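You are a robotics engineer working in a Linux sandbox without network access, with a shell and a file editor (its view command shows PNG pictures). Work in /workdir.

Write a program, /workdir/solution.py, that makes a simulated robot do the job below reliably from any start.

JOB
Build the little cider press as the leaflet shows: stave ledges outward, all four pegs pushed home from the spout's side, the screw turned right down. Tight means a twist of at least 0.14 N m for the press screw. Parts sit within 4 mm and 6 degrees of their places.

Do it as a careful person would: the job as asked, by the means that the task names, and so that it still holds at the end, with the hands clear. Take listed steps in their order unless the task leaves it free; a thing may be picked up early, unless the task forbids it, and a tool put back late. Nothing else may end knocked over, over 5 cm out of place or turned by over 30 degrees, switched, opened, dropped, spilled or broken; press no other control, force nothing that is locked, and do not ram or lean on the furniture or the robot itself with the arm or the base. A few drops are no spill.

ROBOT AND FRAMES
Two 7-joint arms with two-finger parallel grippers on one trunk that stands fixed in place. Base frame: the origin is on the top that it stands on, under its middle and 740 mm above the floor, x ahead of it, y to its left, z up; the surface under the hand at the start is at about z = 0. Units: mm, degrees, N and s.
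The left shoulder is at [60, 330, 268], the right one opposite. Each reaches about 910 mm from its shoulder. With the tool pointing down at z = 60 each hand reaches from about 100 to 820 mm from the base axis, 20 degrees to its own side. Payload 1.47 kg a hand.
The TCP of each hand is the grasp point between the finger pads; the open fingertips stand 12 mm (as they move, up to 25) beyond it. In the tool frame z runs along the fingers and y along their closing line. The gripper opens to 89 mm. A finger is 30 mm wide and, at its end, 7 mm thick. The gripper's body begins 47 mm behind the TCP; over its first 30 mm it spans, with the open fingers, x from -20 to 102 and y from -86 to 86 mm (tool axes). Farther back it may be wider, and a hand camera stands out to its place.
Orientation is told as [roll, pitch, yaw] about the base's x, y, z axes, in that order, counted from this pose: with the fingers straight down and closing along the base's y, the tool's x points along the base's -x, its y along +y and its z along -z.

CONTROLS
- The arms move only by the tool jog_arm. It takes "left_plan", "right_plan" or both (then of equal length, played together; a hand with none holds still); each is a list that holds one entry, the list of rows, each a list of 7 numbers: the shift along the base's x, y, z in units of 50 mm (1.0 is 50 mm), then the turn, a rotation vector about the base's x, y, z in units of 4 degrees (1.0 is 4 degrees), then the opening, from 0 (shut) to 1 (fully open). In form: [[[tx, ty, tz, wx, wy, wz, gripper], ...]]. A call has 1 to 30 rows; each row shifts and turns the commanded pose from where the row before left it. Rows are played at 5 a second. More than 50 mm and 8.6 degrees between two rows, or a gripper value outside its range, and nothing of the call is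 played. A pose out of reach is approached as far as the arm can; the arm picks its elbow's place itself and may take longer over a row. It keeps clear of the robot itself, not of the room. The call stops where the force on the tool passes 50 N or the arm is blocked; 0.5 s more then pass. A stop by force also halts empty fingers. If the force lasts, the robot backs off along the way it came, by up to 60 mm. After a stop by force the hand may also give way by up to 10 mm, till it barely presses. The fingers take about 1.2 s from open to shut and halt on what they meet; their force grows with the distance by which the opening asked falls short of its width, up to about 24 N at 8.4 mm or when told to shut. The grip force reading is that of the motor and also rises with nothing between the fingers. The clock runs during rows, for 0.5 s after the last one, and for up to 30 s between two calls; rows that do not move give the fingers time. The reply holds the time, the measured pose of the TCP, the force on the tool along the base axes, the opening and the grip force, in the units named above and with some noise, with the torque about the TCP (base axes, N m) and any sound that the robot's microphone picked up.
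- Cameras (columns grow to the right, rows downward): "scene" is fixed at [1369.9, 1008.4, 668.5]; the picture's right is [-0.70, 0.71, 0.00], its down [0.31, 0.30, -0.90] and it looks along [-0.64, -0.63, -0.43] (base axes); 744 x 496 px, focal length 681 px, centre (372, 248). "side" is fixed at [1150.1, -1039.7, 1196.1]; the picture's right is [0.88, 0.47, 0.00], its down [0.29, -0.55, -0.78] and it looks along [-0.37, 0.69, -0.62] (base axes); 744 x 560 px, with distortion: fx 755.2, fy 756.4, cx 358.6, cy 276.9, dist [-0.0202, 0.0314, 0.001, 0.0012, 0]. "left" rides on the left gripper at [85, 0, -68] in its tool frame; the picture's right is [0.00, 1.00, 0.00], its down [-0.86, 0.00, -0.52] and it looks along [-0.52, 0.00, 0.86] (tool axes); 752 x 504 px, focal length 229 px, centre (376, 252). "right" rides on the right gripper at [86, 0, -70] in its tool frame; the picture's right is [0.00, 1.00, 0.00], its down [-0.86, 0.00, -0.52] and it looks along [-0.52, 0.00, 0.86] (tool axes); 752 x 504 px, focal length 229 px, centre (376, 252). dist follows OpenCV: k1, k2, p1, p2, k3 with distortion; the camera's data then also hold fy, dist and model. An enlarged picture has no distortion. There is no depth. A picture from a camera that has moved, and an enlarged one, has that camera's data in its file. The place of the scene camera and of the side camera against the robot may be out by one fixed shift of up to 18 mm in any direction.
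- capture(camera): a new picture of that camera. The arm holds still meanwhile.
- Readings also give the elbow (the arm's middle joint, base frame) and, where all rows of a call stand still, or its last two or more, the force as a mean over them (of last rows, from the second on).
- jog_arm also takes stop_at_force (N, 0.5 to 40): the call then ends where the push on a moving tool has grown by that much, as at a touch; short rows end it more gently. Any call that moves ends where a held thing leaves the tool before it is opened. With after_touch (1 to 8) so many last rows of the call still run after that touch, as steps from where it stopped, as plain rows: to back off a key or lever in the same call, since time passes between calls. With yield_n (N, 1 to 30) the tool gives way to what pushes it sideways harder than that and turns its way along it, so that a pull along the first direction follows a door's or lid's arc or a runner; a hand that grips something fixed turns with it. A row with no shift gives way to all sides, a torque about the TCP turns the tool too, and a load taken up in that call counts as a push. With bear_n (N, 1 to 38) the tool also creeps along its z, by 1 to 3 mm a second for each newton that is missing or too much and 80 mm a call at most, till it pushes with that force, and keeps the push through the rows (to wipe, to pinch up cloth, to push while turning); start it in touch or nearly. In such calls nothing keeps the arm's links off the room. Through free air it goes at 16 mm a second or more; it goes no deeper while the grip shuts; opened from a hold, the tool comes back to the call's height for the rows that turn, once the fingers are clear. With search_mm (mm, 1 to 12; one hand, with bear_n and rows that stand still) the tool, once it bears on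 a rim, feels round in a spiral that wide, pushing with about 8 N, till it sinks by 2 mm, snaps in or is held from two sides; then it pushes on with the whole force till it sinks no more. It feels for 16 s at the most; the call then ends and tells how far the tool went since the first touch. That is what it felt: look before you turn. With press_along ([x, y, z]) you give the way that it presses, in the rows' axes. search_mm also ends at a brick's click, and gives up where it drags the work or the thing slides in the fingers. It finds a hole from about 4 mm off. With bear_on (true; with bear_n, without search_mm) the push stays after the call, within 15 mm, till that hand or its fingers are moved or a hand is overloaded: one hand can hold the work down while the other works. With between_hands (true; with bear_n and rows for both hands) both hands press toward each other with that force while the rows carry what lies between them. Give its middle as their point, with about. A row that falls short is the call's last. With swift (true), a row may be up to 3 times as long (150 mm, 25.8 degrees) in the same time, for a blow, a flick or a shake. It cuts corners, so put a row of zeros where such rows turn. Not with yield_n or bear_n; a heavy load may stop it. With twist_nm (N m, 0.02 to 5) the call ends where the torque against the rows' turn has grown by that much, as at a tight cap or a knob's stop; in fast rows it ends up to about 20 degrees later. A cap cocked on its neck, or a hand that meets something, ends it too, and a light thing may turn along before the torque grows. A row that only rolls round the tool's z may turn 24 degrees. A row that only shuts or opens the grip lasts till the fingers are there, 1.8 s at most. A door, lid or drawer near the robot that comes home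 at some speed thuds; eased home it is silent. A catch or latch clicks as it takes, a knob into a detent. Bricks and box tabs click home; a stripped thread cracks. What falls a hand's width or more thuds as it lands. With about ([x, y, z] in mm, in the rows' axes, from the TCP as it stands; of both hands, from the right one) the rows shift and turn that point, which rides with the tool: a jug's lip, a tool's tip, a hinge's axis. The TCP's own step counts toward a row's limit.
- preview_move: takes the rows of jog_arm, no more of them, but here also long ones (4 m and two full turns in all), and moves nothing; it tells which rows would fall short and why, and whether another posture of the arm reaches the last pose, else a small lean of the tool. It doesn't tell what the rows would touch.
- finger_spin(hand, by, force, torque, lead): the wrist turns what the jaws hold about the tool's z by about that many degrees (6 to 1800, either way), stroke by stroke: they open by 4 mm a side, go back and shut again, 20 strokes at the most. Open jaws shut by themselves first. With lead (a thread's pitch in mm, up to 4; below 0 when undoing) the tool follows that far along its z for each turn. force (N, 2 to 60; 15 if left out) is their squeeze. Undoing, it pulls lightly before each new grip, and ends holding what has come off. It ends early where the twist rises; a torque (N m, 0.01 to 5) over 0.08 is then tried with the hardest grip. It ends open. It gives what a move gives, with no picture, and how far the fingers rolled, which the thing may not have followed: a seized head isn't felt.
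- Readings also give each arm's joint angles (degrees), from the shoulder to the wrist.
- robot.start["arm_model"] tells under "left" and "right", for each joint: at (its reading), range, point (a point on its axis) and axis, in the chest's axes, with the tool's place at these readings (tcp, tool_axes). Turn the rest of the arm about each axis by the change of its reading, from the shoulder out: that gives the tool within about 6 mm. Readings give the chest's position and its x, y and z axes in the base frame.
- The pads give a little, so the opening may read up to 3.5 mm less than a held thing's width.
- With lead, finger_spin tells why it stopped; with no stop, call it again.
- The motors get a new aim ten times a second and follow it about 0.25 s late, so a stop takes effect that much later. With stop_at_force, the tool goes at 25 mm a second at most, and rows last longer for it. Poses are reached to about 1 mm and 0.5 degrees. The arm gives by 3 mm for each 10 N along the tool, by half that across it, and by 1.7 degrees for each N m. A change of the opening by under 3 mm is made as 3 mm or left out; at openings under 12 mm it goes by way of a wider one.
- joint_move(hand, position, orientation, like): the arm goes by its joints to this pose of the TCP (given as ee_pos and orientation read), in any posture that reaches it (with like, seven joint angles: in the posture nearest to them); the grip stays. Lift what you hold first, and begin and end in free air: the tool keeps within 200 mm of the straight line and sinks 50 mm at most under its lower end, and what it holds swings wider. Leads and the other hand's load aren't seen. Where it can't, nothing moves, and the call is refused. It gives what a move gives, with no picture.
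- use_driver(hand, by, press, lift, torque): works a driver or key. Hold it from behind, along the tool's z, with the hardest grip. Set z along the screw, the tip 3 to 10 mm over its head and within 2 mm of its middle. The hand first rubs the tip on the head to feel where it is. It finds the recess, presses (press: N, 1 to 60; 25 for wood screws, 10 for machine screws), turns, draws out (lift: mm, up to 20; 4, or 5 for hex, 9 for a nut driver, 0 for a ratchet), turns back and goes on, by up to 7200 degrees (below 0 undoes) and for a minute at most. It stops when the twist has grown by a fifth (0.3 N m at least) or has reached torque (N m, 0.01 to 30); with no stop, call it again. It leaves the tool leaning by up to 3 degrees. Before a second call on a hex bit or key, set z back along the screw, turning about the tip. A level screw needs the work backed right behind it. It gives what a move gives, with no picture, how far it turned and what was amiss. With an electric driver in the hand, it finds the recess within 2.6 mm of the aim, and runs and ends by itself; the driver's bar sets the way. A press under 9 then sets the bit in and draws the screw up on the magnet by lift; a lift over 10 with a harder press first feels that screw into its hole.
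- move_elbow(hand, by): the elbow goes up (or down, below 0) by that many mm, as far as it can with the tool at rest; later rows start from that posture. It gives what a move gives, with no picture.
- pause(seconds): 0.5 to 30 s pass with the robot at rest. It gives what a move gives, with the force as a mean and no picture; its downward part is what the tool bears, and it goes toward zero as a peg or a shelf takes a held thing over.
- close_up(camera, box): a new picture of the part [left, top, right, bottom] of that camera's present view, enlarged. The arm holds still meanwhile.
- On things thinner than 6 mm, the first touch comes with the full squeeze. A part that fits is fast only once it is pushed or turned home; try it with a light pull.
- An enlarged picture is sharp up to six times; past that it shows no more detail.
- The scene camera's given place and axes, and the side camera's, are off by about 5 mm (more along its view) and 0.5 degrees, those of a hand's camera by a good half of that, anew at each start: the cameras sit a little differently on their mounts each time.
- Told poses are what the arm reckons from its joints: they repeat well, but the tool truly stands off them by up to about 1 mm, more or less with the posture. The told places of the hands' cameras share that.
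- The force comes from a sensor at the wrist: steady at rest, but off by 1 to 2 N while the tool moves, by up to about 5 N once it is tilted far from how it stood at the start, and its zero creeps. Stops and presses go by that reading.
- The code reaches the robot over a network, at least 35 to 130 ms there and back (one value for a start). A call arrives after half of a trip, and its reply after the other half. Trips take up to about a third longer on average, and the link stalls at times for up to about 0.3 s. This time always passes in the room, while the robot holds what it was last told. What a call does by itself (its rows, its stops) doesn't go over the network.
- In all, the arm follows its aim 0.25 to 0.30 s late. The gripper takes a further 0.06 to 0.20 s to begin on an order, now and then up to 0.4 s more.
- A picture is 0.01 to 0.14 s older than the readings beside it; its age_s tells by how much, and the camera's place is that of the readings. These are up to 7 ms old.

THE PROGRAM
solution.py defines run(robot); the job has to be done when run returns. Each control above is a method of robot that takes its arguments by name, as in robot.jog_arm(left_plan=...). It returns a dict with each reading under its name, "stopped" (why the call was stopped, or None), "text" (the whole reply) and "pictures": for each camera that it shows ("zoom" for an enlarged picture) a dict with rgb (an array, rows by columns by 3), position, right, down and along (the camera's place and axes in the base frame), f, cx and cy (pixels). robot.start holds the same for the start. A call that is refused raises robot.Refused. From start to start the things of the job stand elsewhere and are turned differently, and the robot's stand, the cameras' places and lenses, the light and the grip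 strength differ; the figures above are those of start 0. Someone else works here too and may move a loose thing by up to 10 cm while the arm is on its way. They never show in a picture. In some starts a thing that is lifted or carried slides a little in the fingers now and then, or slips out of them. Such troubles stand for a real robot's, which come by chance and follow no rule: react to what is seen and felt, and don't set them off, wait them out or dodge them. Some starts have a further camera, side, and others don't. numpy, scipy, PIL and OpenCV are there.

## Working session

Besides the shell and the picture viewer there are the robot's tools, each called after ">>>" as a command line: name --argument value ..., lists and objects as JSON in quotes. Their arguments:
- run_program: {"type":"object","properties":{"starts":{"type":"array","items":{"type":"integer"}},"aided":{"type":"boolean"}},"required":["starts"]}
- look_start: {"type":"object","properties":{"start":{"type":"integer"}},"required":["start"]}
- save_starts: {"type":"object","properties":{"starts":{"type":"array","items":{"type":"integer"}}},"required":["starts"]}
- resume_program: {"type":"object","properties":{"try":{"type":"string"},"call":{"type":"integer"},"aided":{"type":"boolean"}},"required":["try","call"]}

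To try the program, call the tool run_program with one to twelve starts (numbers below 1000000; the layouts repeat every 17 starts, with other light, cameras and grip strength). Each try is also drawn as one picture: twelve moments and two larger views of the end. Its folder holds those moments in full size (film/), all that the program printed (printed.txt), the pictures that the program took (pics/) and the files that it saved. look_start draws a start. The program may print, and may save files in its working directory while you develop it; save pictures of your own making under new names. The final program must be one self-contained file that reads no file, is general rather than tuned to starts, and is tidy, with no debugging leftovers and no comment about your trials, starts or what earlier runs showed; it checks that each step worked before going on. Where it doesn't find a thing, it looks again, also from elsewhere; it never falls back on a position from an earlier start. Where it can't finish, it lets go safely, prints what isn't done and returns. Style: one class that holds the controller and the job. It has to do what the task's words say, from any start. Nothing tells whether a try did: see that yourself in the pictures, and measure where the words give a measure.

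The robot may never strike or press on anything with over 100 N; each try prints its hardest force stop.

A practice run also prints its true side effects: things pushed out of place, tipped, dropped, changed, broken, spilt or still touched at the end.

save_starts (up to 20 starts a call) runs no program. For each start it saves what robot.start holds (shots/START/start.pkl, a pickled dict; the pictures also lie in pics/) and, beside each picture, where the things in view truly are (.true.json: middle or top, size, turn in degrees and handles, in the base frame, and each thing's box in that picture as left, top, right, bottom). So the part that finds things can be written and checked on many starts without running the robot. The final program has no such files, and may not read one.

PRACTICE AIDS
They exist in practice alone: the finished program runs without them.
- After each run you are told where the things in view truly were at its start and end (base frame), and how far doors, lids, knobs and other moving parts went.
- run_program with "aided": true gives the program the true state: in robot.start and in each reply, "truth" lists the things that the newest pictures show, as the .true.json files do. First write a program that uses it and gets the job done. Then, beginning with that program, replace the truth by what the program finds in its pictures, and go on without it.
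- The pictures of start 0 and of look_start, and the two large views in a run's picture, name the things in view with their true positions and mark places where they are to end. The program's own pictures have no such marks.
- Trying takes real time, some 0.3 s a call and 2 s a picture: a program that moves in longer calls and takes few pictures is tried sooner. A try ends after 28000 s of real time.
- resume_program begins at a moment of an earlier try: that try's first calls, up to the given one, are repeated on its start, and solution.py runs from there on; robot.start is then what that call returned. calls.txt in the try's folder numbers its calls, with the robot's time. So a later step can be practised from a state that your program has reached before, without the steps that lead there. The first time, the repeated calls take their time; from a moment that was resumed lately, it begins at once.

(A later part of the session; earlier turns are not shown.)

```bash
cd /workdir && cat src/c_finding.py src/d_arm.py
```

```text
# ----------------------------------------------------------------------- finding parts

def level_scan(scan):
    """Shifts a scan made with an uncorrected camera so that the table lies at z = 0."""
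    heights = scan.points[..., 2][scan.sure]
    counts, bounds = np.histogram(heights, np.arange(-15, 16))
    table = bounds[ndimage.gaussian_filter1d(counts * 1.0, 1.5).argmax()] + 0.5
    scan.points = scan.points - table * Z
    return -table


def tone_mask(scan, tone):
    """Where the picture has the colour of a dark or a light part, judged against the table."""
    table = np.median(scan.colours[scan.sure & (abs(scan.points[..., 2]) < 4)], axis=0)
    ratio = np.log((scan.colours + 8) / (table + 8))
    brightness, redness = ratio[..., :2].mean(-1), ratio[..., 0] - ratio[..., 1]
    if tone == "dark":
        return (brightness < -0.95) | ((brightness < -0.6) & (redness > -0.05))
    if tone == "light":
        return (brightness > -0.8) & (abs(redness) < 0.17)
    return np.ones(brightness.shape, bool)


def edge_maps(scan, bins=8):
    """Per direction, how near each pixel of the scan is to a clear edge that runs that way."""
    image = np.log(scan.view.image + 15)
    dx, dy = cv2.Sobel(image, -1, 1, 0, scale=0.25), cv2.Sobel(image, -1, 0, 1, scale=0.25)
    maps = []
    for angle in np.arange(bins) * np.pi / bins:
        across = np.linalg.norm(dy * np.cos(angle) - dx * np.sin(angle), axis=2)
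        along = np.linalg.norm(dx * np.cos(angle) + dy * np.sin(angle), axis=2)
        clear = cv2.GaussianBlur(np.maximum(across - 1.5 * along, 0), (0, 0), 0.8)
        near = cv2.GaussianBlur(cv2.dilate(clear / (clear + 0.12), np.ones((2, 2))), (0, 0), 1.3)
        maps.append(cv2.resize(near, scan.sure.shape[::-1], interpolation=cv2.INTER_AREA))
    return np.array(maps)


def make_scan(views):
    """A stereo scan with its edge maps; parts are sought where it is new, resting below the ceiling."""
    scan = stereo(views)
    scan.edges, scan.new, scan.ceiling = edge_maps(scan), np.ones(scan.sure.shape, bool), 75
    return scan


def likeness(scan, wanted, shape, poses, count):
    """How well many poses of a shape agree with a scan's depths, colours and edges."""
    eye, (height, width) = scan.view.pose[:3, 3], scan.sure.shape
    rotations, places = poses[:, :3, :3], poses[:, :3, 3]
    lens = np.diag([0.5, 0.5, 1]) @ scan.view.lens @ scan.view.pose[:3, :3].T
    to_image = np.float32(lens @ rotations).transpose(0, 2, 1)
    origin = np.float32((places - eye) @ lens.T)[:, None]
    towards_eye = np.float32(unit(np.einsum("nd,ndk->nk", eye - places, rotations) - shape.middle))
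    depths = np.float32(np.where(scan.sure, (scan.points - eye) @ lens[2], np.nan))

    def look_up(points):
        seen = np.float32(points) @ to_image + origin
        pixels = seen[..., :2] / seen[..., 2:]
        column, row = np.int32(pixels + 0.25).transpose(2, 0, 1)
        inside = (column > 0) & (column < width) & (row > 0) & (row < height)
        row, column = row * inside, column * inside
        return pixels, (row, column), inside, depths[row, column] - seen[..., 2]

    rng = np.random.default_rng(1)
    some = rng.permutation(len(shape.skin))[:count]
    _, where, inside, behind = look_up(shape.skin[some])
    facing = np.maximum(towards_eye @ np.float32(shape.skin_normals[some]).T, 0)
    closeness = 1 / (1 + (behind / 7) ** 2)
    agrees = np.nan_to_num(np.where(behind < 0, closeness, 1.6 * closeness - 0.6), nan=0.25)
    agrees = np.where(wanted[where], agrees, np.minimum(agrees, 0) - 0.3 * ~(behind < -8))
    skin = (agrees * facing * inside).sum(1) / facing.sum(1)

    some = np.concatenate([visible_edges(shape, shape.middle + 400 * direction)
                           for direction in towards_eye[rng.choice(len(poses), 5)]])
    some = rng.permutation(np.unique(some))[:count]
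    pixels, where, inside, behind = look_up(shape.points[some])
    along = look_up(shape.points[some] + shape.tangents[some])[0] - pixels
    direction = np.int32(np.arctan2(along[..., 1], along[..., 0]) * 8 / np.pi + 16.5) % 8
    facing = np.einsum("nd,mkd->knm", towards_eye, np.float32(shape.normals[some]))
    shown = np.where(shape.smooth[some], abs(facing.mean(0)) < 0.3, facing.max(0) > 0.1)
    found = scan.edges[(direction, *where)] * np.nan_to_num(1 / (1 + (behind / 15) ** 2), nan=0.3)
    return skin + 2 * (found * shown * inside).sum(1) / (shown.sum(1) + 3)


def distinct(poses, scores, shape, limit, share=1):
    """The best poses; at most share of them, turned differently, lie at one place."""
    order = np.argsort(-scores)
    middles = poses[:, :3, 3] + poses[:, :3, :3] @ shape.middle
    crowd, kept = np.zeros(len(poses)), []
    while len(order) and len(kept) < limit:
        kept.append(order[0])
        near = order[np.linalg.norm(middles[order] - middles[order[0]], axis=1) < 12]
        alike = np.linalg.norm(poses[near, :3, :3] - poses[order[0], :3, :3], axis=(1, 2)) < 0.15
        crowd[near] += 1 + share * alike
        order = order[crowd[order] < share]
    return poses[kept], scores[kept]


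def propose(scan, name, wanted, rest, rng, limit):
    """Likely poses of a part in one way of resting, by a random search that narrows down."""
    shape, lookalikes = KINDS[name].shape, KINDS[name].lookalikes
    anchors = scan.points[wanted & scan.sure & scan.new & (scan.points[..., 2] > 6)]
    if len(anchors) < 20:
        return []
    tops = shape.skin[shape.skin_normals @ rest[2, :3] > 0.45]
    poses = np.tile(rest, (40000, 1, 1))
    poses[:, :3, :3] = Rotation.from_rotvec(rng.uniform(0, 7, (len(poses), 1)) * Z).as_matrix() @ rest[:3, :3]
    poses[:, :3, 3] = (rng.choice(anchors, len(poses))
                       - np.einsum("nij,nj->ni", poses[:, :3, :3], rng.choice(tops, len(poses))))
    underside = poses[:, 2, 3] + (shape.cloud @ rest[2, :3]).min()
    poses = poses[(underside > -8) & (underside < scan.ceiling)]
    if len(poses) < 20:
        return []
    scores = likeness(scan, wanted, shape, poses, 50)
    levers = np.maximum((shape.cloud @ rest[:3, :3].T).std(0), 3)
    tipping = 0.5 if rest[2, 2] < 0.99 else KINDS[name].lean / 8
    sway = np.array([tipping, tipping, 1]) / np.hypot(levers[:2].max(), [levers[2], levers[2], levers[:2].min()])
    spins = np.array([np.eye(4)] * (2 * len(lookalikes) + 1) + [t for t in lookalikes if t[2, 2] > 0])
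    for chains, spread in ((12, 7), (10, 6), (8, 4), (6, 4), (4, 3), (3, 2), (2, 2), (2, 1.2), (1, 0.8)):
        best, _ = distinct(poses, scores, shape, chains * limit, (chains + 1) // 2)
        tries = 240 // chains
        poses = np.repeat(best, tries, axis=0) @ rng.choice(spins, len(best) * tries)
        sizes = spread * rng.uniform(0.1, 1.2, (len(poses), 1))
        middles = poses[:, :3, 3] + poses[:, :3, :3] @ shape.middle
        middles += rng.normal(size=middles.shape) * sizes * [1, 1, 0.5]
        turns = Rotation.from_rotvec(rng.normal(size=middles.shape) * sizes * sway).as_matrix()
        poses[:, :3, :3] = turns @ poses[:, :3, :3]
        poses[:, :3, 3] = middles - poses[:, :3, :3] @ shape.middle
        poses[::tries] = best
        scores = likeness(scan, wanted, shape, poses, 400 // min(chains, 3))
        winners = scores.reshape(-1, tries).argmax(1) + np.arange(0, len(scores), tries)
        poses, scores = poses[winners], scores[winners]
    return list(zip(*distinct(poses, scores, shape, limit)))


def unexplained(scan, parts, margin=3.5):
    """Where the scan shows something other than the given parts."""
    result = np.ones(scan.sure.shape, bool)
    for part in parts:
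        near = np.linalg.norm(scan.points - middle(part), axis=-1) < part.shape.radius + 2 * margin
        result[near] &= depth_inside(part.shape, carry(inverse(part.pose), scan.points[near])) < -margin
    return result


def overlap(part, other):
    """Whether two parts would pass through each other."""
    if np.linalg.norm(middle(part) - middle(other)) > part.shape.radius + other.shape.radius:
        return False
    return any((depth_inside(a.shape, carry(inverse(a.pose) @ b.pose, b.shape.skin[::5])) > -0.5).mean() > 0.12
               for a, b in ((part, other), (other, part)))


def slack_of(part, size=1.0):
    """How far a first guess of the part's pose may be out; round parts are not spun."""
    tilt = KINDS[part.name].lean if part.pose[2, 2] > 0.995 else 4
    return size * np.array([3, 3, 3, tilt, tilt, 0 if part.name in ("peg", "plate") else 6])


def best_of(part, poses, slack, views, others, reaches):
    """Fits the part from each of the poses and keeps the best; returns its support."""
    others = [other for other in others if other is not part]
    rivals = [SimpleNamespace(**{**vars(part), "pose": pose}) for pose in poses]
    for rival in rivals:
        fit(views, [([rival], slack)], reaches, others)
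    best = max(rivals, key=lambda rival: evidence(rival, views, others))
    part.pose = best.pose
    return support(best, views, others)


def best_lookalike(part, views, others, reaches=(1.5, 1, 0.7, 0.5)):
    """Gives the part the pose, of those that look alike, that the pictures support best."""
    others = [other for other in others if other is not part]
    poses = [part.pose @ t for t in KINDS[part.name].lookalikes]
    poses = [pose for pose in poses if pose[2, 2] > -0.95]
    poses.sort(key=lambda pose: -evidence(make_part(part.name, pose), views, others))
    return best_of(part, [part.pose] + poses[:2], slack_of(part, 0.5), views, others, reaches)


def covers(part, other):
    """Whether some of the part lies over the other."""
    upper, lower = (carry(p.pose, p.shape.cloud[::3]) for p in (part, other))
    distances, nearest = cKDTree(lower[:, :2]).query(upper[:, :2], distance_upper_bound=2)
    over = np.isfinite(distances)
    return over.sum() > 8 and np.median(upper[over, 2] - lower[nearest[over], 2]) > 0


def find(scans, name, count, known, rng, rounds=(False, False, True, True), doubts=()):
    """Up to count parts of a kind that the scans show besides the known parts.

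    Each of the rounds tells whether the part is also sought as if it had fallen. doubts lists
    places where a closer look showed no part; a find there needs better support.
    """
    found = []
    views = [view for scan in scans for view in scan.views]
    for fallen in rounds:
        candidates = []
        for scan in scans:
            wanted = tone_mask(scan, KINDS[name].tone) & unexplained(scan, known + found)
            for rest in KINDS[name].rests + fallen * KINDS[name].fallen:
                candidates += propose(scan, name, wanted, rest, rng, count - len(found) + 2)
        checked = []
        for pose, score in sorted(candidates, key=lambda c: -c[1])[:3 * (count - len(found)) + 3]:
            part = make_part(name, pose)
            if score > 0.7 and not any(overlap(part, other) for other in known + found):
                fit(views, [([part], slack_of(part))], (3, 2, 1.5, 1, 0.7, 0.5), known + found)
                checked.append((support(part, views, known + found) + 0.2 * score, part))
        for _, part in sorted(checked, key=lambda c: -c[0]):
            if len(found) < count and not any(overlap(part, other) for other in known + found):
                needed = 0.36 + 0.08 * sum(np.linalg.norm(middle(part) - place) < 12 for place in doubts)
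                if best_lookalike(part, views, known + found) > needed:
                    found.append(part)
        if len(found) == count:
            break
    return found


# ------------------------------------------------------------------- arms and grippers

DOWN = np.diag([-1.0, 1, -1, 1])
FULL_GAP = 89.0
BODY_BOXES = [[-27, -53, -80, 27, 53, -47], [-40, -55, -230, 40, 55, -80],
              [-60, -17, -125, -30, 17, -79], [35, -17, -135, 111, 17, -65]]
FINGER_BOXES = np.array([[-15, 0, -37, 15, 7.2, -1], [-10, 0, -37, 10, 13.2, -13], [-15, 0, -52, 15, 16, -37],
                         [-11, 0, -85, 11, 34, -47], [-11, 0, -85, 11, 52, -60]])
LINK_RADIUS = 55


def pose_of(reading, hand):
    pose = shift(reading[hand + "_ee_pos"])
    pose[:3, :3] = Rotation.from_euler("xyz", reading[hand + "_orientation"], degrees=True).as_matrix()
    return pose @ DOWN


def pointing_down(position, yaw, pitch=0):
    return shift(position) @ turn(yaw * Z) @ turn(pitch * Y) @ DOWN


def between(start, end, share):
    """The pose that far along the straight way from one pose to another."""
    pose = turn(share * turn_between(start, end), start[:3, 3]) @ start
    return shift(share * (end[:3, 3] - start[:3, 3])) @ pose


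def make_arm(start, hand):
    """An arm's joints and state: its commanded pose (aim) and gap, and its camera's mount."""
    model, tool = start["arm_model"][hand], pose_of(start, hand)
    chest, home = shift(start["chest position"]), shift(model["tcp"])
    chest[:3, :3], home[:3, :3] = np.transpose(start["chest axes"]), np.transpose(model["tool_axes"])
    limits = np.transpose(model["range"]) + [[9], [-9]]
    limits[0, 3] = 36
    view = make_view(start["pictures"][hand], hand)
    return SimpleNamespace(hand=hand, zero=np.array(model["at"]), limits=limits, home=chest @ home,
                           points=carry(chest, model["point"]), axes=unit(model["axis"] @ chest[:3, :3].T),
                           aim=tool, gap=FULL_GAP, parked=False, mount=np.eye(4),
                           camera=inverse(tool) @ view.told, lens=view.lens, size=np.array(view.image.shape[1::-1]))


def joints_at(arm, angles):
    """The tool's pose, and a point on each joint's axis and that axis, at these angles."""
    pose, points, axes = np.eye(4), [], []
    for point, axis, change in zip(arm.points, arm.axes, angles - arm.zero):
        points.append(pose[:3, :3] @ point + pose[:3, 3])
        axes.append(pose[:3, :3] @ axis)
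        pose = pose @ turn(change * axis, point)
    return pose @ arm.home, np.array(points), np.array(axes)


def solve_joints(arm, pose, angles):
    """Joint angles near the given ones that reach the pose with the elbow up, or None."""
    for round_ in range(50):
        tool, points, axes = joints_at(arm, angles)
        error = np.r_[(pose[:3, 3] - tool[:3, 3]) / 300, cv2.Rodrigues(pose[:3, :3] @ tool[:3, :3].T)[0].ravel()]
        if round_ > 8 and np.linalg.norm(error) < 2e-3:
            return angles
        jacobian = np.c_[np.cross(axes, tool[:3, 3] - points) / 300, axes].T
        undo = jacobian.T @ np.linalg.inv(jacobian @ jacobian.T + 1e-4 * np.eye(6))
        comfort = (angles.clip(*(arm.limits + [[15], [-15]])) - angles) * 0.5 - angles * [0, 0, 0.3, 0, 0.05, 0, 0]
        step = np.degrees(undo @ error) + (np.eye(7) - undo @ jacobian) @ comfort * (round_ < 20)
        angles = np.clip(angles + step * min(1, 25 / (abs(step).max() + 1e-9)), *arm.limits)
    return None


def postures(arm, poses):
    """Joint angles for each of the poses, such that straight moves join them, or None."""
    wrists = np.array([carry(pose, -247 * Z) for pose in poses]) - arm.points[0]
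    if np.linalg.norm(wrists, axis=1).max() > 725:
        return None
    azimuth, sense = heading(wrists[0]), np.sign(arm.axes[0, 2])
    roll = heading(poses[0][:3, 0] - poses[0][:3, 2] * poses[0][2, 0]) - azimuth
    for extra in (0, -120, 120):
        angles = np.array([sense * azimuth, 10, 0, 90, 0, 80, (extra - sense * roll + 180) % 360 - 180])
        found = []
        for pose in poses:
            angles = solve_joints(arm, pose, angles)
            if angles is None or abs(angles[2]) > 60 or (found and abs(angles - found[-1]).max() > 70):
                break
            found.append(angles)
        else:
            return found
    return None


def roll_left(arm, pose):
    """How far the wrist can roll on clockwise from the pose, seen from behind the tool."""
    angles, sense = postures(arm, [pose]), np.sign(arm.axes[6] @ arm.home[:3, 2])
    return max(sense * (arm.limits[:, 6] - angles[0][6])) if angles else 0


def fingertip(gap):
    """How far the fingertips stand beyond the TCP."""
    return np.sqrt(55 ** 2 - (gap / 2 - 9) ** 2) - 29.9


def gripper_boxes(gap):
    """Rows of (lower corner, upper corner) in the tool frame, for the side where y is positive."""
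    return np.r_[FINGER_BOXES + np.tile([0, gap / 2, fingertip(gap)], 2), BODY_BOXES]


def lowest_point(tool, gap):
    """The height of the gripper's lowest corner."""
    boxes, up = gripper_boxes(gap), tool[2, :3] * [1, -np.sign(tool[2, 1]), 1]
    return tool[2, 3] + np.minimum(boxes[:, :3] * up, boxes[:, 3:] * up).sum(1).min()


def gripper_clearance(tool, gap, points, rank=0, enough=40.0):
    """The distance from the gripper to the nearest point, or to the nearest but rank."""
    own = (points - tool[:3, 3]) @ tool[:3, :3]
    own[:, 1] = abs(own[:, 1])
    own = own[(abs(own - [25, 0, -102]) < np.array([86, 97, 128]) + enough).all(1)]
    if len(own) <= rank:
        return enough
    boxes = gripper_boxes(gap)[:, None]
    beyond = np.maximum(boxes[..., :3] - own, own - boxes[..., 3:])
    distances = (np.linalg.norm(beyond.clip(0), axis=2) + beyond.max(2).clip(None, 0)).min(0)
    return min(np.partition(distances, rank)[rank], enough)


def link_clearance(arm, angles, tree):
    """The distance from the arm's links to the table and to the points in the tree."""
    tool, points, _ = joints_at(arm, angles)
    corners = np.array([points[2], points[3], points[4], carry(tool, -247 * Z), carry(tool, -190 * Z)])
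    samples = np.linspace(corners[:-1], corners[1:], 6).reshape(-1, 3)
    return min(tree.query(samples, distance_upper_bound=120)[0].min(), samples[:, 2].min()) - LINK_RADIUS


def rows_through(start, poses, gap, step, sweep=8.0):
    """Rows for jog_arm that lead through the poses, at most step mm and sweep degrees each."""
    rows = []
    for end in poses:
        way, angle = end[:3, 3] - start[:3, 3], turn_between(start, end)
        count = int(np.ceil(max(np.linalg.norm(way) / step, np.linalg.norm(angle) / sweep, 0.5)))
        rows += [np.r_[way / 50 / count, angle / 4 / count, gap / FULL_GAP].tolist()] * count
        start = end
    return rows


# ------------------------------------------------------------------------------- grips

def grips_at(point, closing, width, tilts, depths, cost=0.0):
    """Grips on a point of a part, from above its top and tilted about the closing line.

    tilts maps angles to their costs; a depth is how far the fingertips pass the point, and the
    first is the best. A grip's pose is the tool's, in the part's frame.
    """
    grips = []
    for side, (tilt, tilt_cost), depth in itertools.product((1, -1), tilts.items(), depths):
        for towards in {tilt, -tilt}:
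            z = turn(towards * closing)[:3, :3] @ -Z
            pose = shift(point + (depth - fingertip(width)) * z)
            pose[:3, :3] = np.transpose([np.cross(side * closing, z), side * closing, z])
            grips.append(SimpleNamespace(pose=pose, width=width,
                                         cost=cost + tilt_cost + 0.4 * abs(depth - depths[0])))
    return grips


def round_grips(point, width, tilts, depths, cost=0.0):
    return [grip for angle in range(0, 180, 15)
            for grip in grips_at(point, level(angle), width, tilts, depths, cost)]


ANY_TILT = {45: 9, 60: 9, 75: 9, 90: 9, 110: 10, 135: 11, 180: 11}
GRIPS = {
    "stave": grips_at(76 * Z, X, 11, {0: 0}, [10, 2])
    + grips_at(62 * Z, X, 11, {45: 6, 60: 6, 75: 6, 90: 7}, [10, 6, 2])
    + grips_at(62 * Z, Y, 27, {60: 7, 75: 6, 90: 7}, [4, 2, 0, -2, -4])
    + [grip for z in (15, 45, 80) for closing, width, depths in ((X, 11, [10, 4]), (Y, 27, [4, 0]))
       for grip in grips_at(z * Z, closing, width, ANY_TILT, depths)],
    "hoop": [grip for y in (-77, 77) for grip in grips_at(y * Y + 8 * Z, X, 8, {0: 0, 20: 3}, [6, 3, 0])]
    + [grip for a in range(0, 360, 30) for grip in grips_at(58 * level(a) + 8 * Z, level(a), 4, {0: 9}, [6, 2])],
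    "plate": round_grips(88 * Z, 30, {0: 0, 30: 4}, [14])
    + round_grips(80 * Z, 30, {45: 6, 60: 7, 90: 8}, [12, 6]),
    "upright": [grip for closing, width in ((Y, 30), (X, 36)) for grip in
                grips_at(162 * Z, closing, width, {0: 0}, [6], 0.2 * (width - 30))
                + grips_at(150 * Z, closing, width, {30: 3, 45: 4, 60: 5}, [8, 4, 0])
                + grips_at(120 * Z, closing, width, {60: 6, 75: 6, 90: 6}, [12, 8, 4], 1)
                + grips_at(101 * Z, closing, width, {75: 6, 90: 5, 105: 6, 130: 8}, [12, 8, 4])],
    "beam": [grip for x in (0, -12, 12) for grip in
             grips_at(x * X + 15 * Z, Y, 48, {0: 0, 20: 3}, [9, 4], 0.3 * abs(x))],
    "screw": [grip for angle in (75, 105) for grip in grips_at(-11 * Z, level(angle), 24, {0: 0}, [9, 5])]
    + grips_at(-11 * Z, Y, 24, {0: 3, 45: 6, 60: 7}, [9, 5])
    + grips_at(-40 * Z, X, 13, {75: 8, 90: 8}, [7, 5, 3]),
    "peg": grips_at(-15.5 * Z, Y, 16, {90: 0, 100: 0.5, 105: 0.7, 110: 1, 120: 3}, [6, 4, 2, 0])
    + grips_at(-10 * Z, Y, 16, {0: 8, 45: 8}, [8, 4]) + grips_at(20 * Z, Y, 8.6, ANY_TILT, [5, 3]),
}
```

```bash
cd /workdir && sed -n 1,420p src/e_job.py
```

```text
# ----------------------------------------------------------------------------- the job

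def square(part):
    """Spins a peg or a tipped plate, which looks the same either way, so that its x points down."""
    if part.name in ("peg", "plate") and part.pose[2, 2] < 0.99:
        part.pose = part.pose @ turn(heading(-part.pose[2, :2]) * Z)


def upright_on_table(pose):
    return shift(pose[:3, 3] * [1, 1, 0]) @ turn(heading(pose[:3, 0]) * Z)


def close(pose, other, distance, angle):
    return (np.linalg.norm(pose[:3, 3] - other[:3, 3]) < distance
            and np.linalg.norm(turn_between(pose, other)) < angle)


def make_seat(name, pose, entry, clear, host="bed", way=-Z, short=0, beyond=4, feel=(0 * X,)):
    """Where a part belongs, in the frame of its host, and how it gets there.

    The part travels along way. It is clear of everything at the distance clear and enters at
    the distance entry; it is let go short of its place by short. feel lists sideways offsets,
    in the part's axes, to try where it does not enter.
    """
    return SimpleNamespace(name=name, pose=pose, entry=entry, clear=clear, host=host, way=way, short=short,
                           beyond=beyond, feel=feel)


def peg_seats(host, height):
    return [make_seat("peg", shift([x, -24, height]) @ turn(-90 * X) @ turn(90 * Z), 54, 70, host, Y, 18, 0,
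                      [0 * X, *(1.5 * level(a) for a in (0, 180, 90, 270))]) for x in (-118, 118)]


def round_about(radii):
    return [0 * X, *(r * level(a) for r in radii for a in (0, 180, 90, 270, 45, 225, 135, 315))]


STEPS = {
    "staves": [make_seat("stave", turn(36 * k * Z) @ shift([52, 0, 54]), 14, 106,
                         feel=[y * Y for y in (0, 0.6, -0.6, 1.2, -1.2, 1.8, -1.8)]) for k in range(10)],
    "hoop": [make_seat("hoop", shift(134 * Z), 16, 40, feel=round_about([2]))],
    "pressing plate": [make_seat("plate", shift(68 * Z), 82, 105, feel=round_about([2]))],
    "uprights": [make_seat("upright", shift([x, 0, 22]), 28, 70, feel=round_about([0.6, 1.2]))
                 for x in (-118, 118)],
    "lower pegs": peg_seats("bed", 35),
    "crossbeam": [make_seat("beam", shift(196 * Z), 28, 50, feel=round_about([2]))],
    "upper pegs": peg_seats("beam", 15),
    "screw": [make_seat("screw", shift(80 * Z), 64, 85, "beam", short=15.5, feel=round_about([2]))],
}
COUNTS = {"plate": 1, "beam": 1, "upright": 2, "stave": 10, "hoop": 1, "screw": 1, "peg": 4}
PARKS = {"left": pointing_down([330, 520, 380], 200), "right": pointing_down([350, -480, 360], 150)}
LOOKOUTS = [("left", [480, 220, 450]), ("left", [560, 480, 450]), ("left", [320, 500, 450]),
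            ("right", [520, -130, 430])]
OUTSKIRTS = [(620, 130), (300, 230), (640, -120), (400, -330), (480, 720), (230, 700), (300, -60)]
HELD_SLACK = np.array([2, 0.3, 1, 0.4, 2.5, 0.4])
HOST_SLACK = np.array([2, 2, 0.7, 0.03, 0.03, 1.5])
SCENE_SLACK = np.array([2, 2, 0.3, 0.01, 0.01, 0.01])
SPARE_GAP = 8
TIGHT_TWIST = 0.28
PATIENCE = 10


class PressBuilder:
    """Drives the two arms and builds the press."""

    def __init__(self, robot):
        self.robot, self.reading = robot, robot.start
        self.arms = {hand: make_arm(robot.start, hand) for hand in PARKS}
        self.scene = make_view(robot.start["pictures"]["scene"], "scene")
        self.parts, self.doubts, self.trail = [], [], None
        self.surveyed, self.setbacks, self.most_home = False, 0, 0
        self.clutter, self.table = np.zeros((0, 3)), np.zeros((0, 3))
        self.rng = np.random.default_rng(0)

    # ---------------------------------------------------------------------- moving

    def tool(self, arm):
        return pose_of(self.reading, arm.hand)

    def held(self, arm):
        return [part for part in self.parts if part.hand == arm.hand]

    def play(self, arm, rows, end, **options):
        """Plays rows that lead to the pose end; tells whether the tool got there unhindered."""
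        for first in range(0, len(rows), 30):
            self.reading = self.robot.jog_arm(**{arm.hand + "_plan": [rows[first:first + 30]]}, **options)
            if self.reading["stopped"]:
                break
        return self.arrived(arm, end)

    def arrived(self, arm, end):
        tool = self.tool(arm)
        there = (not self.reading["stopped"] and np.linalg.norm(tool[:3, 3] - end[:3, 3]) < 5
                 and np.linalg.norm(turn_between(tool, end)) < 3)
        arm.aim, arm.parked = end if there else tool, False
        if arm.gap == 0 and self.held(arm) and self.reading[arm.hand + "_finger_gap"] < 3:
            raise RuntimeError(f"the {self.held(arm)[0].name} slipped out of the {arm.hand} hand")
        return there

    def jog(self, arm, *legs, **options):
        """Goes straight through legs, each (pose, mm a row), and settles there."""
        rows, at = [], arm.aim
        for pose, step in legs:
            rows, at = rows + rows_through(at, [pose], arm.gap, step), pose
        return self.play(arm, rows + rows_through(at, [at, at], arm.gap, 1), at, **options)

    def move(self, arm, pose, step=45, **options):
        if not self.jog(arm, (pose, step), **options):
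            raise RuntimeError(f"the {arm.hand} arm was held up on its way")

    def set_gap(self, arm, gap):
        arm.gap = min(gap, FULL_GAP)
        self.play(arm, rows_through(arm.aim, [arm.aim] * 3, arm.gap, 1), arm.aim)

    def obstacles(self, *skipped):
        """The known parts as points, and those with all else that was seen as a tree."""
        points = np.concatenate([np.zeros((0, 3))] + [
            carry(part.pose, part.shape.cloud[::2]) for part in self.parts
            if not part.hand and not any(part is other for other in skipped)])
        return points, cKDTree(np.r_[points, self.clutter], balanced_tree=False)

    def room(self, arm, tool, tree):
        """The distance from the gripper and what it holds to everything else."""
        gap = self.reading[arm.hand + "_finger_gap"]
        room = min(gripper_clearance(tool, gap, tree.data, 2), lowest_point(tool, gap))
        for part in self.held(arm):
            points = carry(tool @ part.pose, part.shape.cloud[::12])
            room = min(room, points[:, 2].min(), tree.query(points, distance_upper_bound=40)[0].min())
        return room

    def within_reach(self, arm, pose, height):
        """The pose lifted to at least that height, and drawn in if the arm needs it."""
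        inwards = -level(heading(pose[:3, 3] - arm.points[0]))
        for back in range(0, 121, 20):
            lifted = shift(max(height - pose[2, 3], 0) * Z + back * inwards) @ pose
            if postures(arm, [lifted]):
                return lifted
        return pose

    def travel(self, arm, *poses):
        """Goes over the obstacles to the first pose, in a posture that also reaches the others."""
        for other in self.arms.values():
            if other is not arm and not other.parked and poses[0] is not PARKS[arm.hand]:
                self.travel(other, PARKS[other.hand])
                other.parked = True
        tree, goal, routes = self.obstacles()[1], poses[0], []
        now = np.array(self.reading[arm.hand + "_joint angles"])
        for height in (0, *range(120, 481, 30)):
            up, over = (self.within_reach(arm, pose, height) for pose in (arm.aim, goal))
            first, last = solve_joints(arm, up, now), postures(arm, [over, *poses])
            if last is None:
                continue
            angles = np.linspace(now if first is None else first, last[0], 25)
            room = min(min(self.room(arm, joints_at(arm, a)[0], tree), link_clearance(arm, a, tree) + 10)
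                       for a in angles)
            for end, top in ((arm.aim, up), (goal, over)):
                rooms = [self.room(arm, between(end, top, share), tree) for share in np.linspace(0, 1, 8)]
                if min(rooms) < min(rooms[0] - 2, 8):
                    room = min(room, *rooms)
            routes.append((room, up, over, last[0]))
            if room > 18:
                break
        room, up, over, angles = max(routes, key=lambda route: route[0], default=(0, None, None, None))
        if room < 4:
            raise RuntimeError(f"no free way for the {arm.hand} arm")
        if np.linalg.norm(up - arm.aim) > 1:
            self.move(arm, up)
        self.reading = self.robot.joint_move(
            hand=arm.hand, position=over[:3, 3].tolist(), like=angles.tolist(),
            orientation=Rotation.from_matrix((over @ DOWN)[:3, :3]).as_euler("xyz", degrees=True).tolist())
        if not self.arrived(arm, over):
            raise RuntimeError(f"the {arm.hand} arm was held up on its way")
        self.move(arm, goal, 20)

    # --------------------------------------------------------------------- looking

    def zoom(self, camera, frame, mount):
        """An enlarged picture of that part of a camera's view."""
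        reply = self.robot.close_up(camera=camera, box=[int(v) for v in frame])
        return make_view(reply["pictures"]["zoom"], camera, mount=mount)

    def picture(self, arm, frame):
        view = self.zoom(arm.hand, frame, arm.mount)
        view.tools = {arm.hand: view.told @ inverse(arm.camera)}
        return view

    def look(self, arm, points, border=10):
        """The hand camera's picture of the points."""
        camera = SimpleNamespace(pose=self.tool(arm) @ arm.camera @ arm.mount, lens=arm.lens)
        return self.picture(arm, framing(camera, arm.size, points, border))

    def look_from_afar(self, points, border):
        """The scene camera's picture of the points."""
        frame = framing(self.scene, np.array(self.scene.image.shape[1::-1]), points, border)
        view = self.zoom("scene", frame, inverse(self.scene.told) @ self.scene.pose)
        view.tools = {hand: self.tool(arm) for hand, arm in self.arms.items()}
        return view

    def blockers(self, arm):
        """All that can hide something from the arm's camera: the parts and its own fingers."""
        gap = self.reading[arm.hand + "_finger_gap"]
        fingers = [make_part("finger", shift([0, side * gap / 2, fingertip(gap)]), shape)
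                   for side, shape in FINGERS.items()]
        for finger in fingers:
            finger.hand = arm.hand
        return fingers + [part for part in self.parts if part.hand in (None, arm.hand)]

    def scan(self, arm, position):
        """Five pictures from above, taken in a cross, and the points that they show."""
        centre = pointing_down([0, 0, 0], 180, 12)
        centre = shift(position - carry(centre, arm.camera[:3, 3])) @ centre
        poses = [shift(30 * way) @ centre for way in (0 * X, X, Y, -X, -Y)]
        self.travel(arm, *poses)
        views = []
        for pose in poses:
            if views:
                self.move(arm, pose)
            views.append(self.picture(arm, (176, 16, 576, 284)))
        return make_scan(views)

    def take_in(self, scans):
        """Notes the bare table and the things other than parts that the scans show."""
        for scan in scans:
            self.clutter, self.table = (points[~in_frame(scan.view, *project(scan.view, points), 60)]
                                        for points in (self.clutter, self.table))
        for scan in scans:
            other = scan.sure & unexplained(scan, [part for part in self.parts if not part.hand], 6)
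            points = scan.points[other & scan.edge & (scan.points[..., 2] > 6)]
            crowded = cKDTree(points).query_ball_point(points, 6, return_length=True) > 6
            self.clutter = np.r_[self.clutter, points[crowded]]
            self.table = np.r_[self.table, scan.points[other & (abs(scan.points[..., 2]) < 3)][::5]]

    def calibrate(self, arm, views, bed):
        """Finds how the hand camera sits on its mount, from views of the bed with the hand turned."""
        towards_arm = level(heading(arm.points[0] - bed.pose[:3, 3]))
        distance = np.linalg.norm((arm.points[0] - bed.pose[:3, 3])[:2])
        spot = bed.pose[:3, 3] + max(distance - 570, 0) * towards_arm + 270 * Z
        for yaw in heading(towards_arm) + np.array([-110, -55, 0, 55, 110]):
            self.travel(arm, pointing_down(spot, yaw))
            views = views + [self.look(arm, carry(bed.pose, bed.shape.points))]
        trials = []
        for along, across in ((0, 0), (5, 0), (-5, 0), (0, 3), (0, -3)):
            trial = make_part("bed", bed.pose)
            for view in views:
                view.pose = view.told @ arm.mount @ shift([0, across, along])
            fit(views, [([trial], [5, 5, 0, 0, 0, 3])], (4, 3, 3, 2, 1.5, 1, 0.7, 0.5, 0.4, 0.3),
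                cameras=[(views, [3, 3, 3, 0.4, 0.4, 0.4])])
            trials.append((support(trial, views), trial.pose, inverse(views[0].told) @ views[0].pose))
            if trials[-1][0] > 0.68:
                break
        _, bed.pose, arm.mount = max(trials, key=lambda trial: trial[0])
        for view in views:
            view.pose = view.told @ arm.mount

    def calibrate_scene(self, bed):
        """Finds where the scene camera truly stands, from its picture of the bed."""
        view, trials = self.look_from_afar(carry(bed.pose, bed.shape.points), 40), []
        for across, down in itertools.product(range(-35, 36, 7), repeat=2):
            view.pose = view.told @ shift([across, down, 0])
            fit([view], [([bed], np.zeros(6))], (4, 3, 2, 1.5, 1, 0.7, 0.5, 0.4),
                cameras=[([view], [10, 10, 12, 0.4, 0.4, 0.5])])
            trials.append((evidence(bed, [view]), view.pose))
        self.scene.pose = max(trials, key=lambda trial: trial[0])[1]

    def survey(self):
        """Finds the bed, calibrates both hand cameras on it and finds the loose parts."""
        for arm in self.arms.values():
            self.move(arm, shift(max(350 - arm.aim[2, 3], 0) * Z) @ arm.aim)
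        for hand, position in LOOKOUTS:
            arm = self.arms[hand]
            first = self.scan(arm, position)
            lift = shift(level_scan(first) * Z)
            for view in first.views:
                view.pose = lift @ view.pose
            self.parts = find([first], "bed", 1, [], self.rng)
            if self.parts:
                break
        else:
            raise RuntimeError("the press bed was not found")
        bed = self.parts[0]
        bed.pose = upright_on_table(bed.pose)
        self.take_in([first])
        arm.mount = inverse(first.view.told) @ first.view.pose
        self.calibrate(arm, first.views, bed)
        scans, calibrated = [make_scan(first.views)], [hand]
        for hand, spot in LOOKOUTS:
            if hand not in calibrated:
                self.calibrate(self.arms[hand], [], bed)
                calibrated.append(hand)
            if spot is not position:
                scans.append(self.scan(self.arms[hand], spot))
        self.calibrate_scene(bed)
        for name, count in COUNTS.items():
            self.parts += find(scans, name, count, self.parts, self.rng)
        self.take_in(scans)
        self.surveyed = True

    # -------------------------------------------------------------------- planning

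    def host_of(self, seat):
        return next((part for part in self.parts if part.name == seat.host), None)

    def seated(self, seat, back=0.0, twin=np.eye(4)):
        """The pose of a part that is that far short of its seat."""
        frame = self.host_of(seat).pose if seat.host else np.eye(4)
        return frame @ shift(-back * seat.way) @ seat.pose @ twin

    def shortfall(self, part, seat):
        """How far short of the seat the part is; infinite where it is not in line with it."""
        home = self.seated(seat)
        way, offset = home[:3, 3] - self.seated(seat, 1)[:3, 3], carry(home, part.shape.middle) - middle(part)
        turned = part.name not in ("peg", "plate", "screw") and all(
            angle_between(part.pose[:3, 0], (home @ twin)[:3, 0]) > 5 for twin in KINDS[part.name].twins)
        if turned or angle_between(part.pose[:3, 2], home[:3, 2]) > 5 or np.linalg.norm(np.cross(offset, way)) > 3.5:
            return np.inf
        return offset @ way

    def enrol(self, part, seat):
        """Notes whether the part is in the seat; a peg or the screw may still have to be driven home."""
        short = self.shortfall(part, seat)
        inside = -3.5 < short < (seat.entry - 20 if seat.short else 3.5)
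        part.seat, part.home = seat if inside else None, inside and (part.home or not seat.short)
        if inside:
            spin = heading((inverse(self.seated(seat)) @ part.pose)[:3, 0]) if part.name == "screw" else 0
            part.pose = self.seated(seat, short if seat.short else 0, turn(spin * Z))
        return inside

    def effort(self, arm, poses, gaps, points, tree):
        """What it costs to bring the gripper to the poses in turn; infinite where it cannot."""
        cost = 0.0
        for tool, gap in zip(poses, gaps):
            room = min(gripper_clearance(tool, gap, points), lowest_point(tool, gap))
            if room < 0.3 or gripper_clearance(tool, gap, self.clutter, 25) < -1:
                return np.inf
            cost = max(cost, 0.3 * (4 - room), 0.8 * (3 - gripper_clearance(tool, gap, self.clutter, 3)))
        angles = postures(arm, poses)
        if angles is None or min(link_clearance(arm, a, tree) for a in angles) < 5:
            return np.inf
        return cost + 0.1 * max(20 - np.min([angles - arm.limits[0], arm.limits[1] - angles]), 0)

    def pick_effort(self, arm, part, grip, points, tree):
        tool = part.pose @ grip.pose
        if lowest_point(tool, grip.width) < carry(part.pose, part.shape.cloud)[:, 2].min() + 1:
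            return np.inf
        poses = [tool @ shift(-50 * Z), tool @ shift(-20 * Z), tool, shift(45 * Z) @ tool]
        return self.effort(arm, poses, [grip.width + SPARE_GAP] * 3 + [grip.width], points, tree)

    def place_effort(self, arm, seat, twin, grip, points, tree):
        tools = [self.seated(seat, back, twin) @ grip.pose for back in (seat.clear, seat.entry, seat.short)]
        cost = self.effort(arm, tools + [tools[-1], tools[-1] @ shift(-50 * Z)],
                           [grip.width] * 3 + [grip.width + 8] * 2, points, tree)
        if np.isfinite(cost):
            eye, entry = carry(tools[1], arm.camera[:3, 3]), self.seated(seat, seat.entry - 3)[:3, 3]
            cost += 0.3 * (tree.query(np.linspace(entry, eye, 12)[2:])[0].min() < 4)
        return cost

    def plans(self, part, seats):
        """Yields ways to bring the part to one of the seats, best first; early seats are preferred."""
        points, tree = self.obstacles(part)
        order, queue = itertools.count(), []

        def offer(cost, **choice):
            if np.isfinite(cost):
                heapq.heappush(queue, (cost, next(order), choice))

        for arm in self.arms.values():
            if part.hand == arm.hand:
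                width = self.reading[arm.hand + "_finger_gap"]
                offer(0, arm=arm, grip=SimpleNamespace(pose=inverse(part.pose), width=width))
            elif not part.hand:
                for grip in GRIPS[part.name]:
                    missed = sum(close(grip.pose, miss, 5, 8) for miss in part.misses)
                    offer(grip.cost + 3 * arm.parked + 4 * missed, arm=arm, grip=grip)
        while queue:
            cost, _, choice = heapq.heappop(queue)
            if "checked" in choice:
                yield SimpleNamespace(cost=cost, **choice)
            elif "seat" in choice:
                offer(cost + self.place_effort(points=points, tree=tree, **choice), checked=True, **choice)
            else:
                cost += 0 if part.hand else self.pick_effort(part=part, points=points, tree=tree, **choice)
                for rank, seat in enumerate(seats):
                    for twin in KINDS[part.name].twins if seat.host else [np.eye(4)]:
                        offer(cost + 0.5 * rank ** 0.7, seat=seat, twin=twin, **choice)

    def spare_seats(self, part):
        """Places on the bare table where the part can be put down, the handiest first."""
        taken = cKDTree(self.obstacles(part)[1].data[:, :2])
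        bare = cKDTree(self.table[:, :2])
        here = self.arms[part.hand].aim[:3, 3] if part.hand else middle(part)
        spots = np.mgrid[220:700:30, -500:800:30].reshape(2, -1).T
        margins = np.array([level(a)[:2] * 35 for a in range(0, 360, 45)])
        seats = []
        for rest in KINDS[part.name].aside:
            found = []
            for yaw in range(0, 360, 45):
                pose = turn(yaw * Z) @ rest @ shift(-part.shape.middle)
                corners = carry(pose, part.shape.cloud)
                outline = corners[::len(corners) // 40, :2]
                room = taken.query(spots[:, None] + outline, distance_upper_bound=70)[0].min(1).clip(0, 70)
                rim = (outline[::4, None] + margins).reshape(-1, 2)
                on_table = (bare.query(spots[:, None] + rim, distance_upper_bound=25)[0] < 25).all(1)
                cost = np.linalg.norm(spots - here[:2], axis=1) / 4 - 2 * room
                usable = np.nonzero(on_table & (room > 20))[0]
                for arm in self.arms.values():
                    near = usable[np.linalg.norm(spots[usable] - arm.points[0, :2], axis=1) < 640]
                    for k in near[np.argsort(cost[near])][:9:4]:
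                        found.append((cost[k], shift([*spots[k], -corners[:, 2].min()]) @ pose))
            seats += [make_seat(part.name, pose, 0, 40, None) for _, pose in sorted(found, key=lambda f: f[0])]
        return seats

    def plan_aside(self, part, seats):
        """A way to put the part down, if possible such that it can go on to one of the seats."""
        others, fallback, tried = [other for other in self.parts if other is not part], None, []
        for choice in self.plans(part, self.spare_seats(part)):
            if any(choice.seat is seat for seat in tried):
                continue
            tried.append(choice.seat)
```

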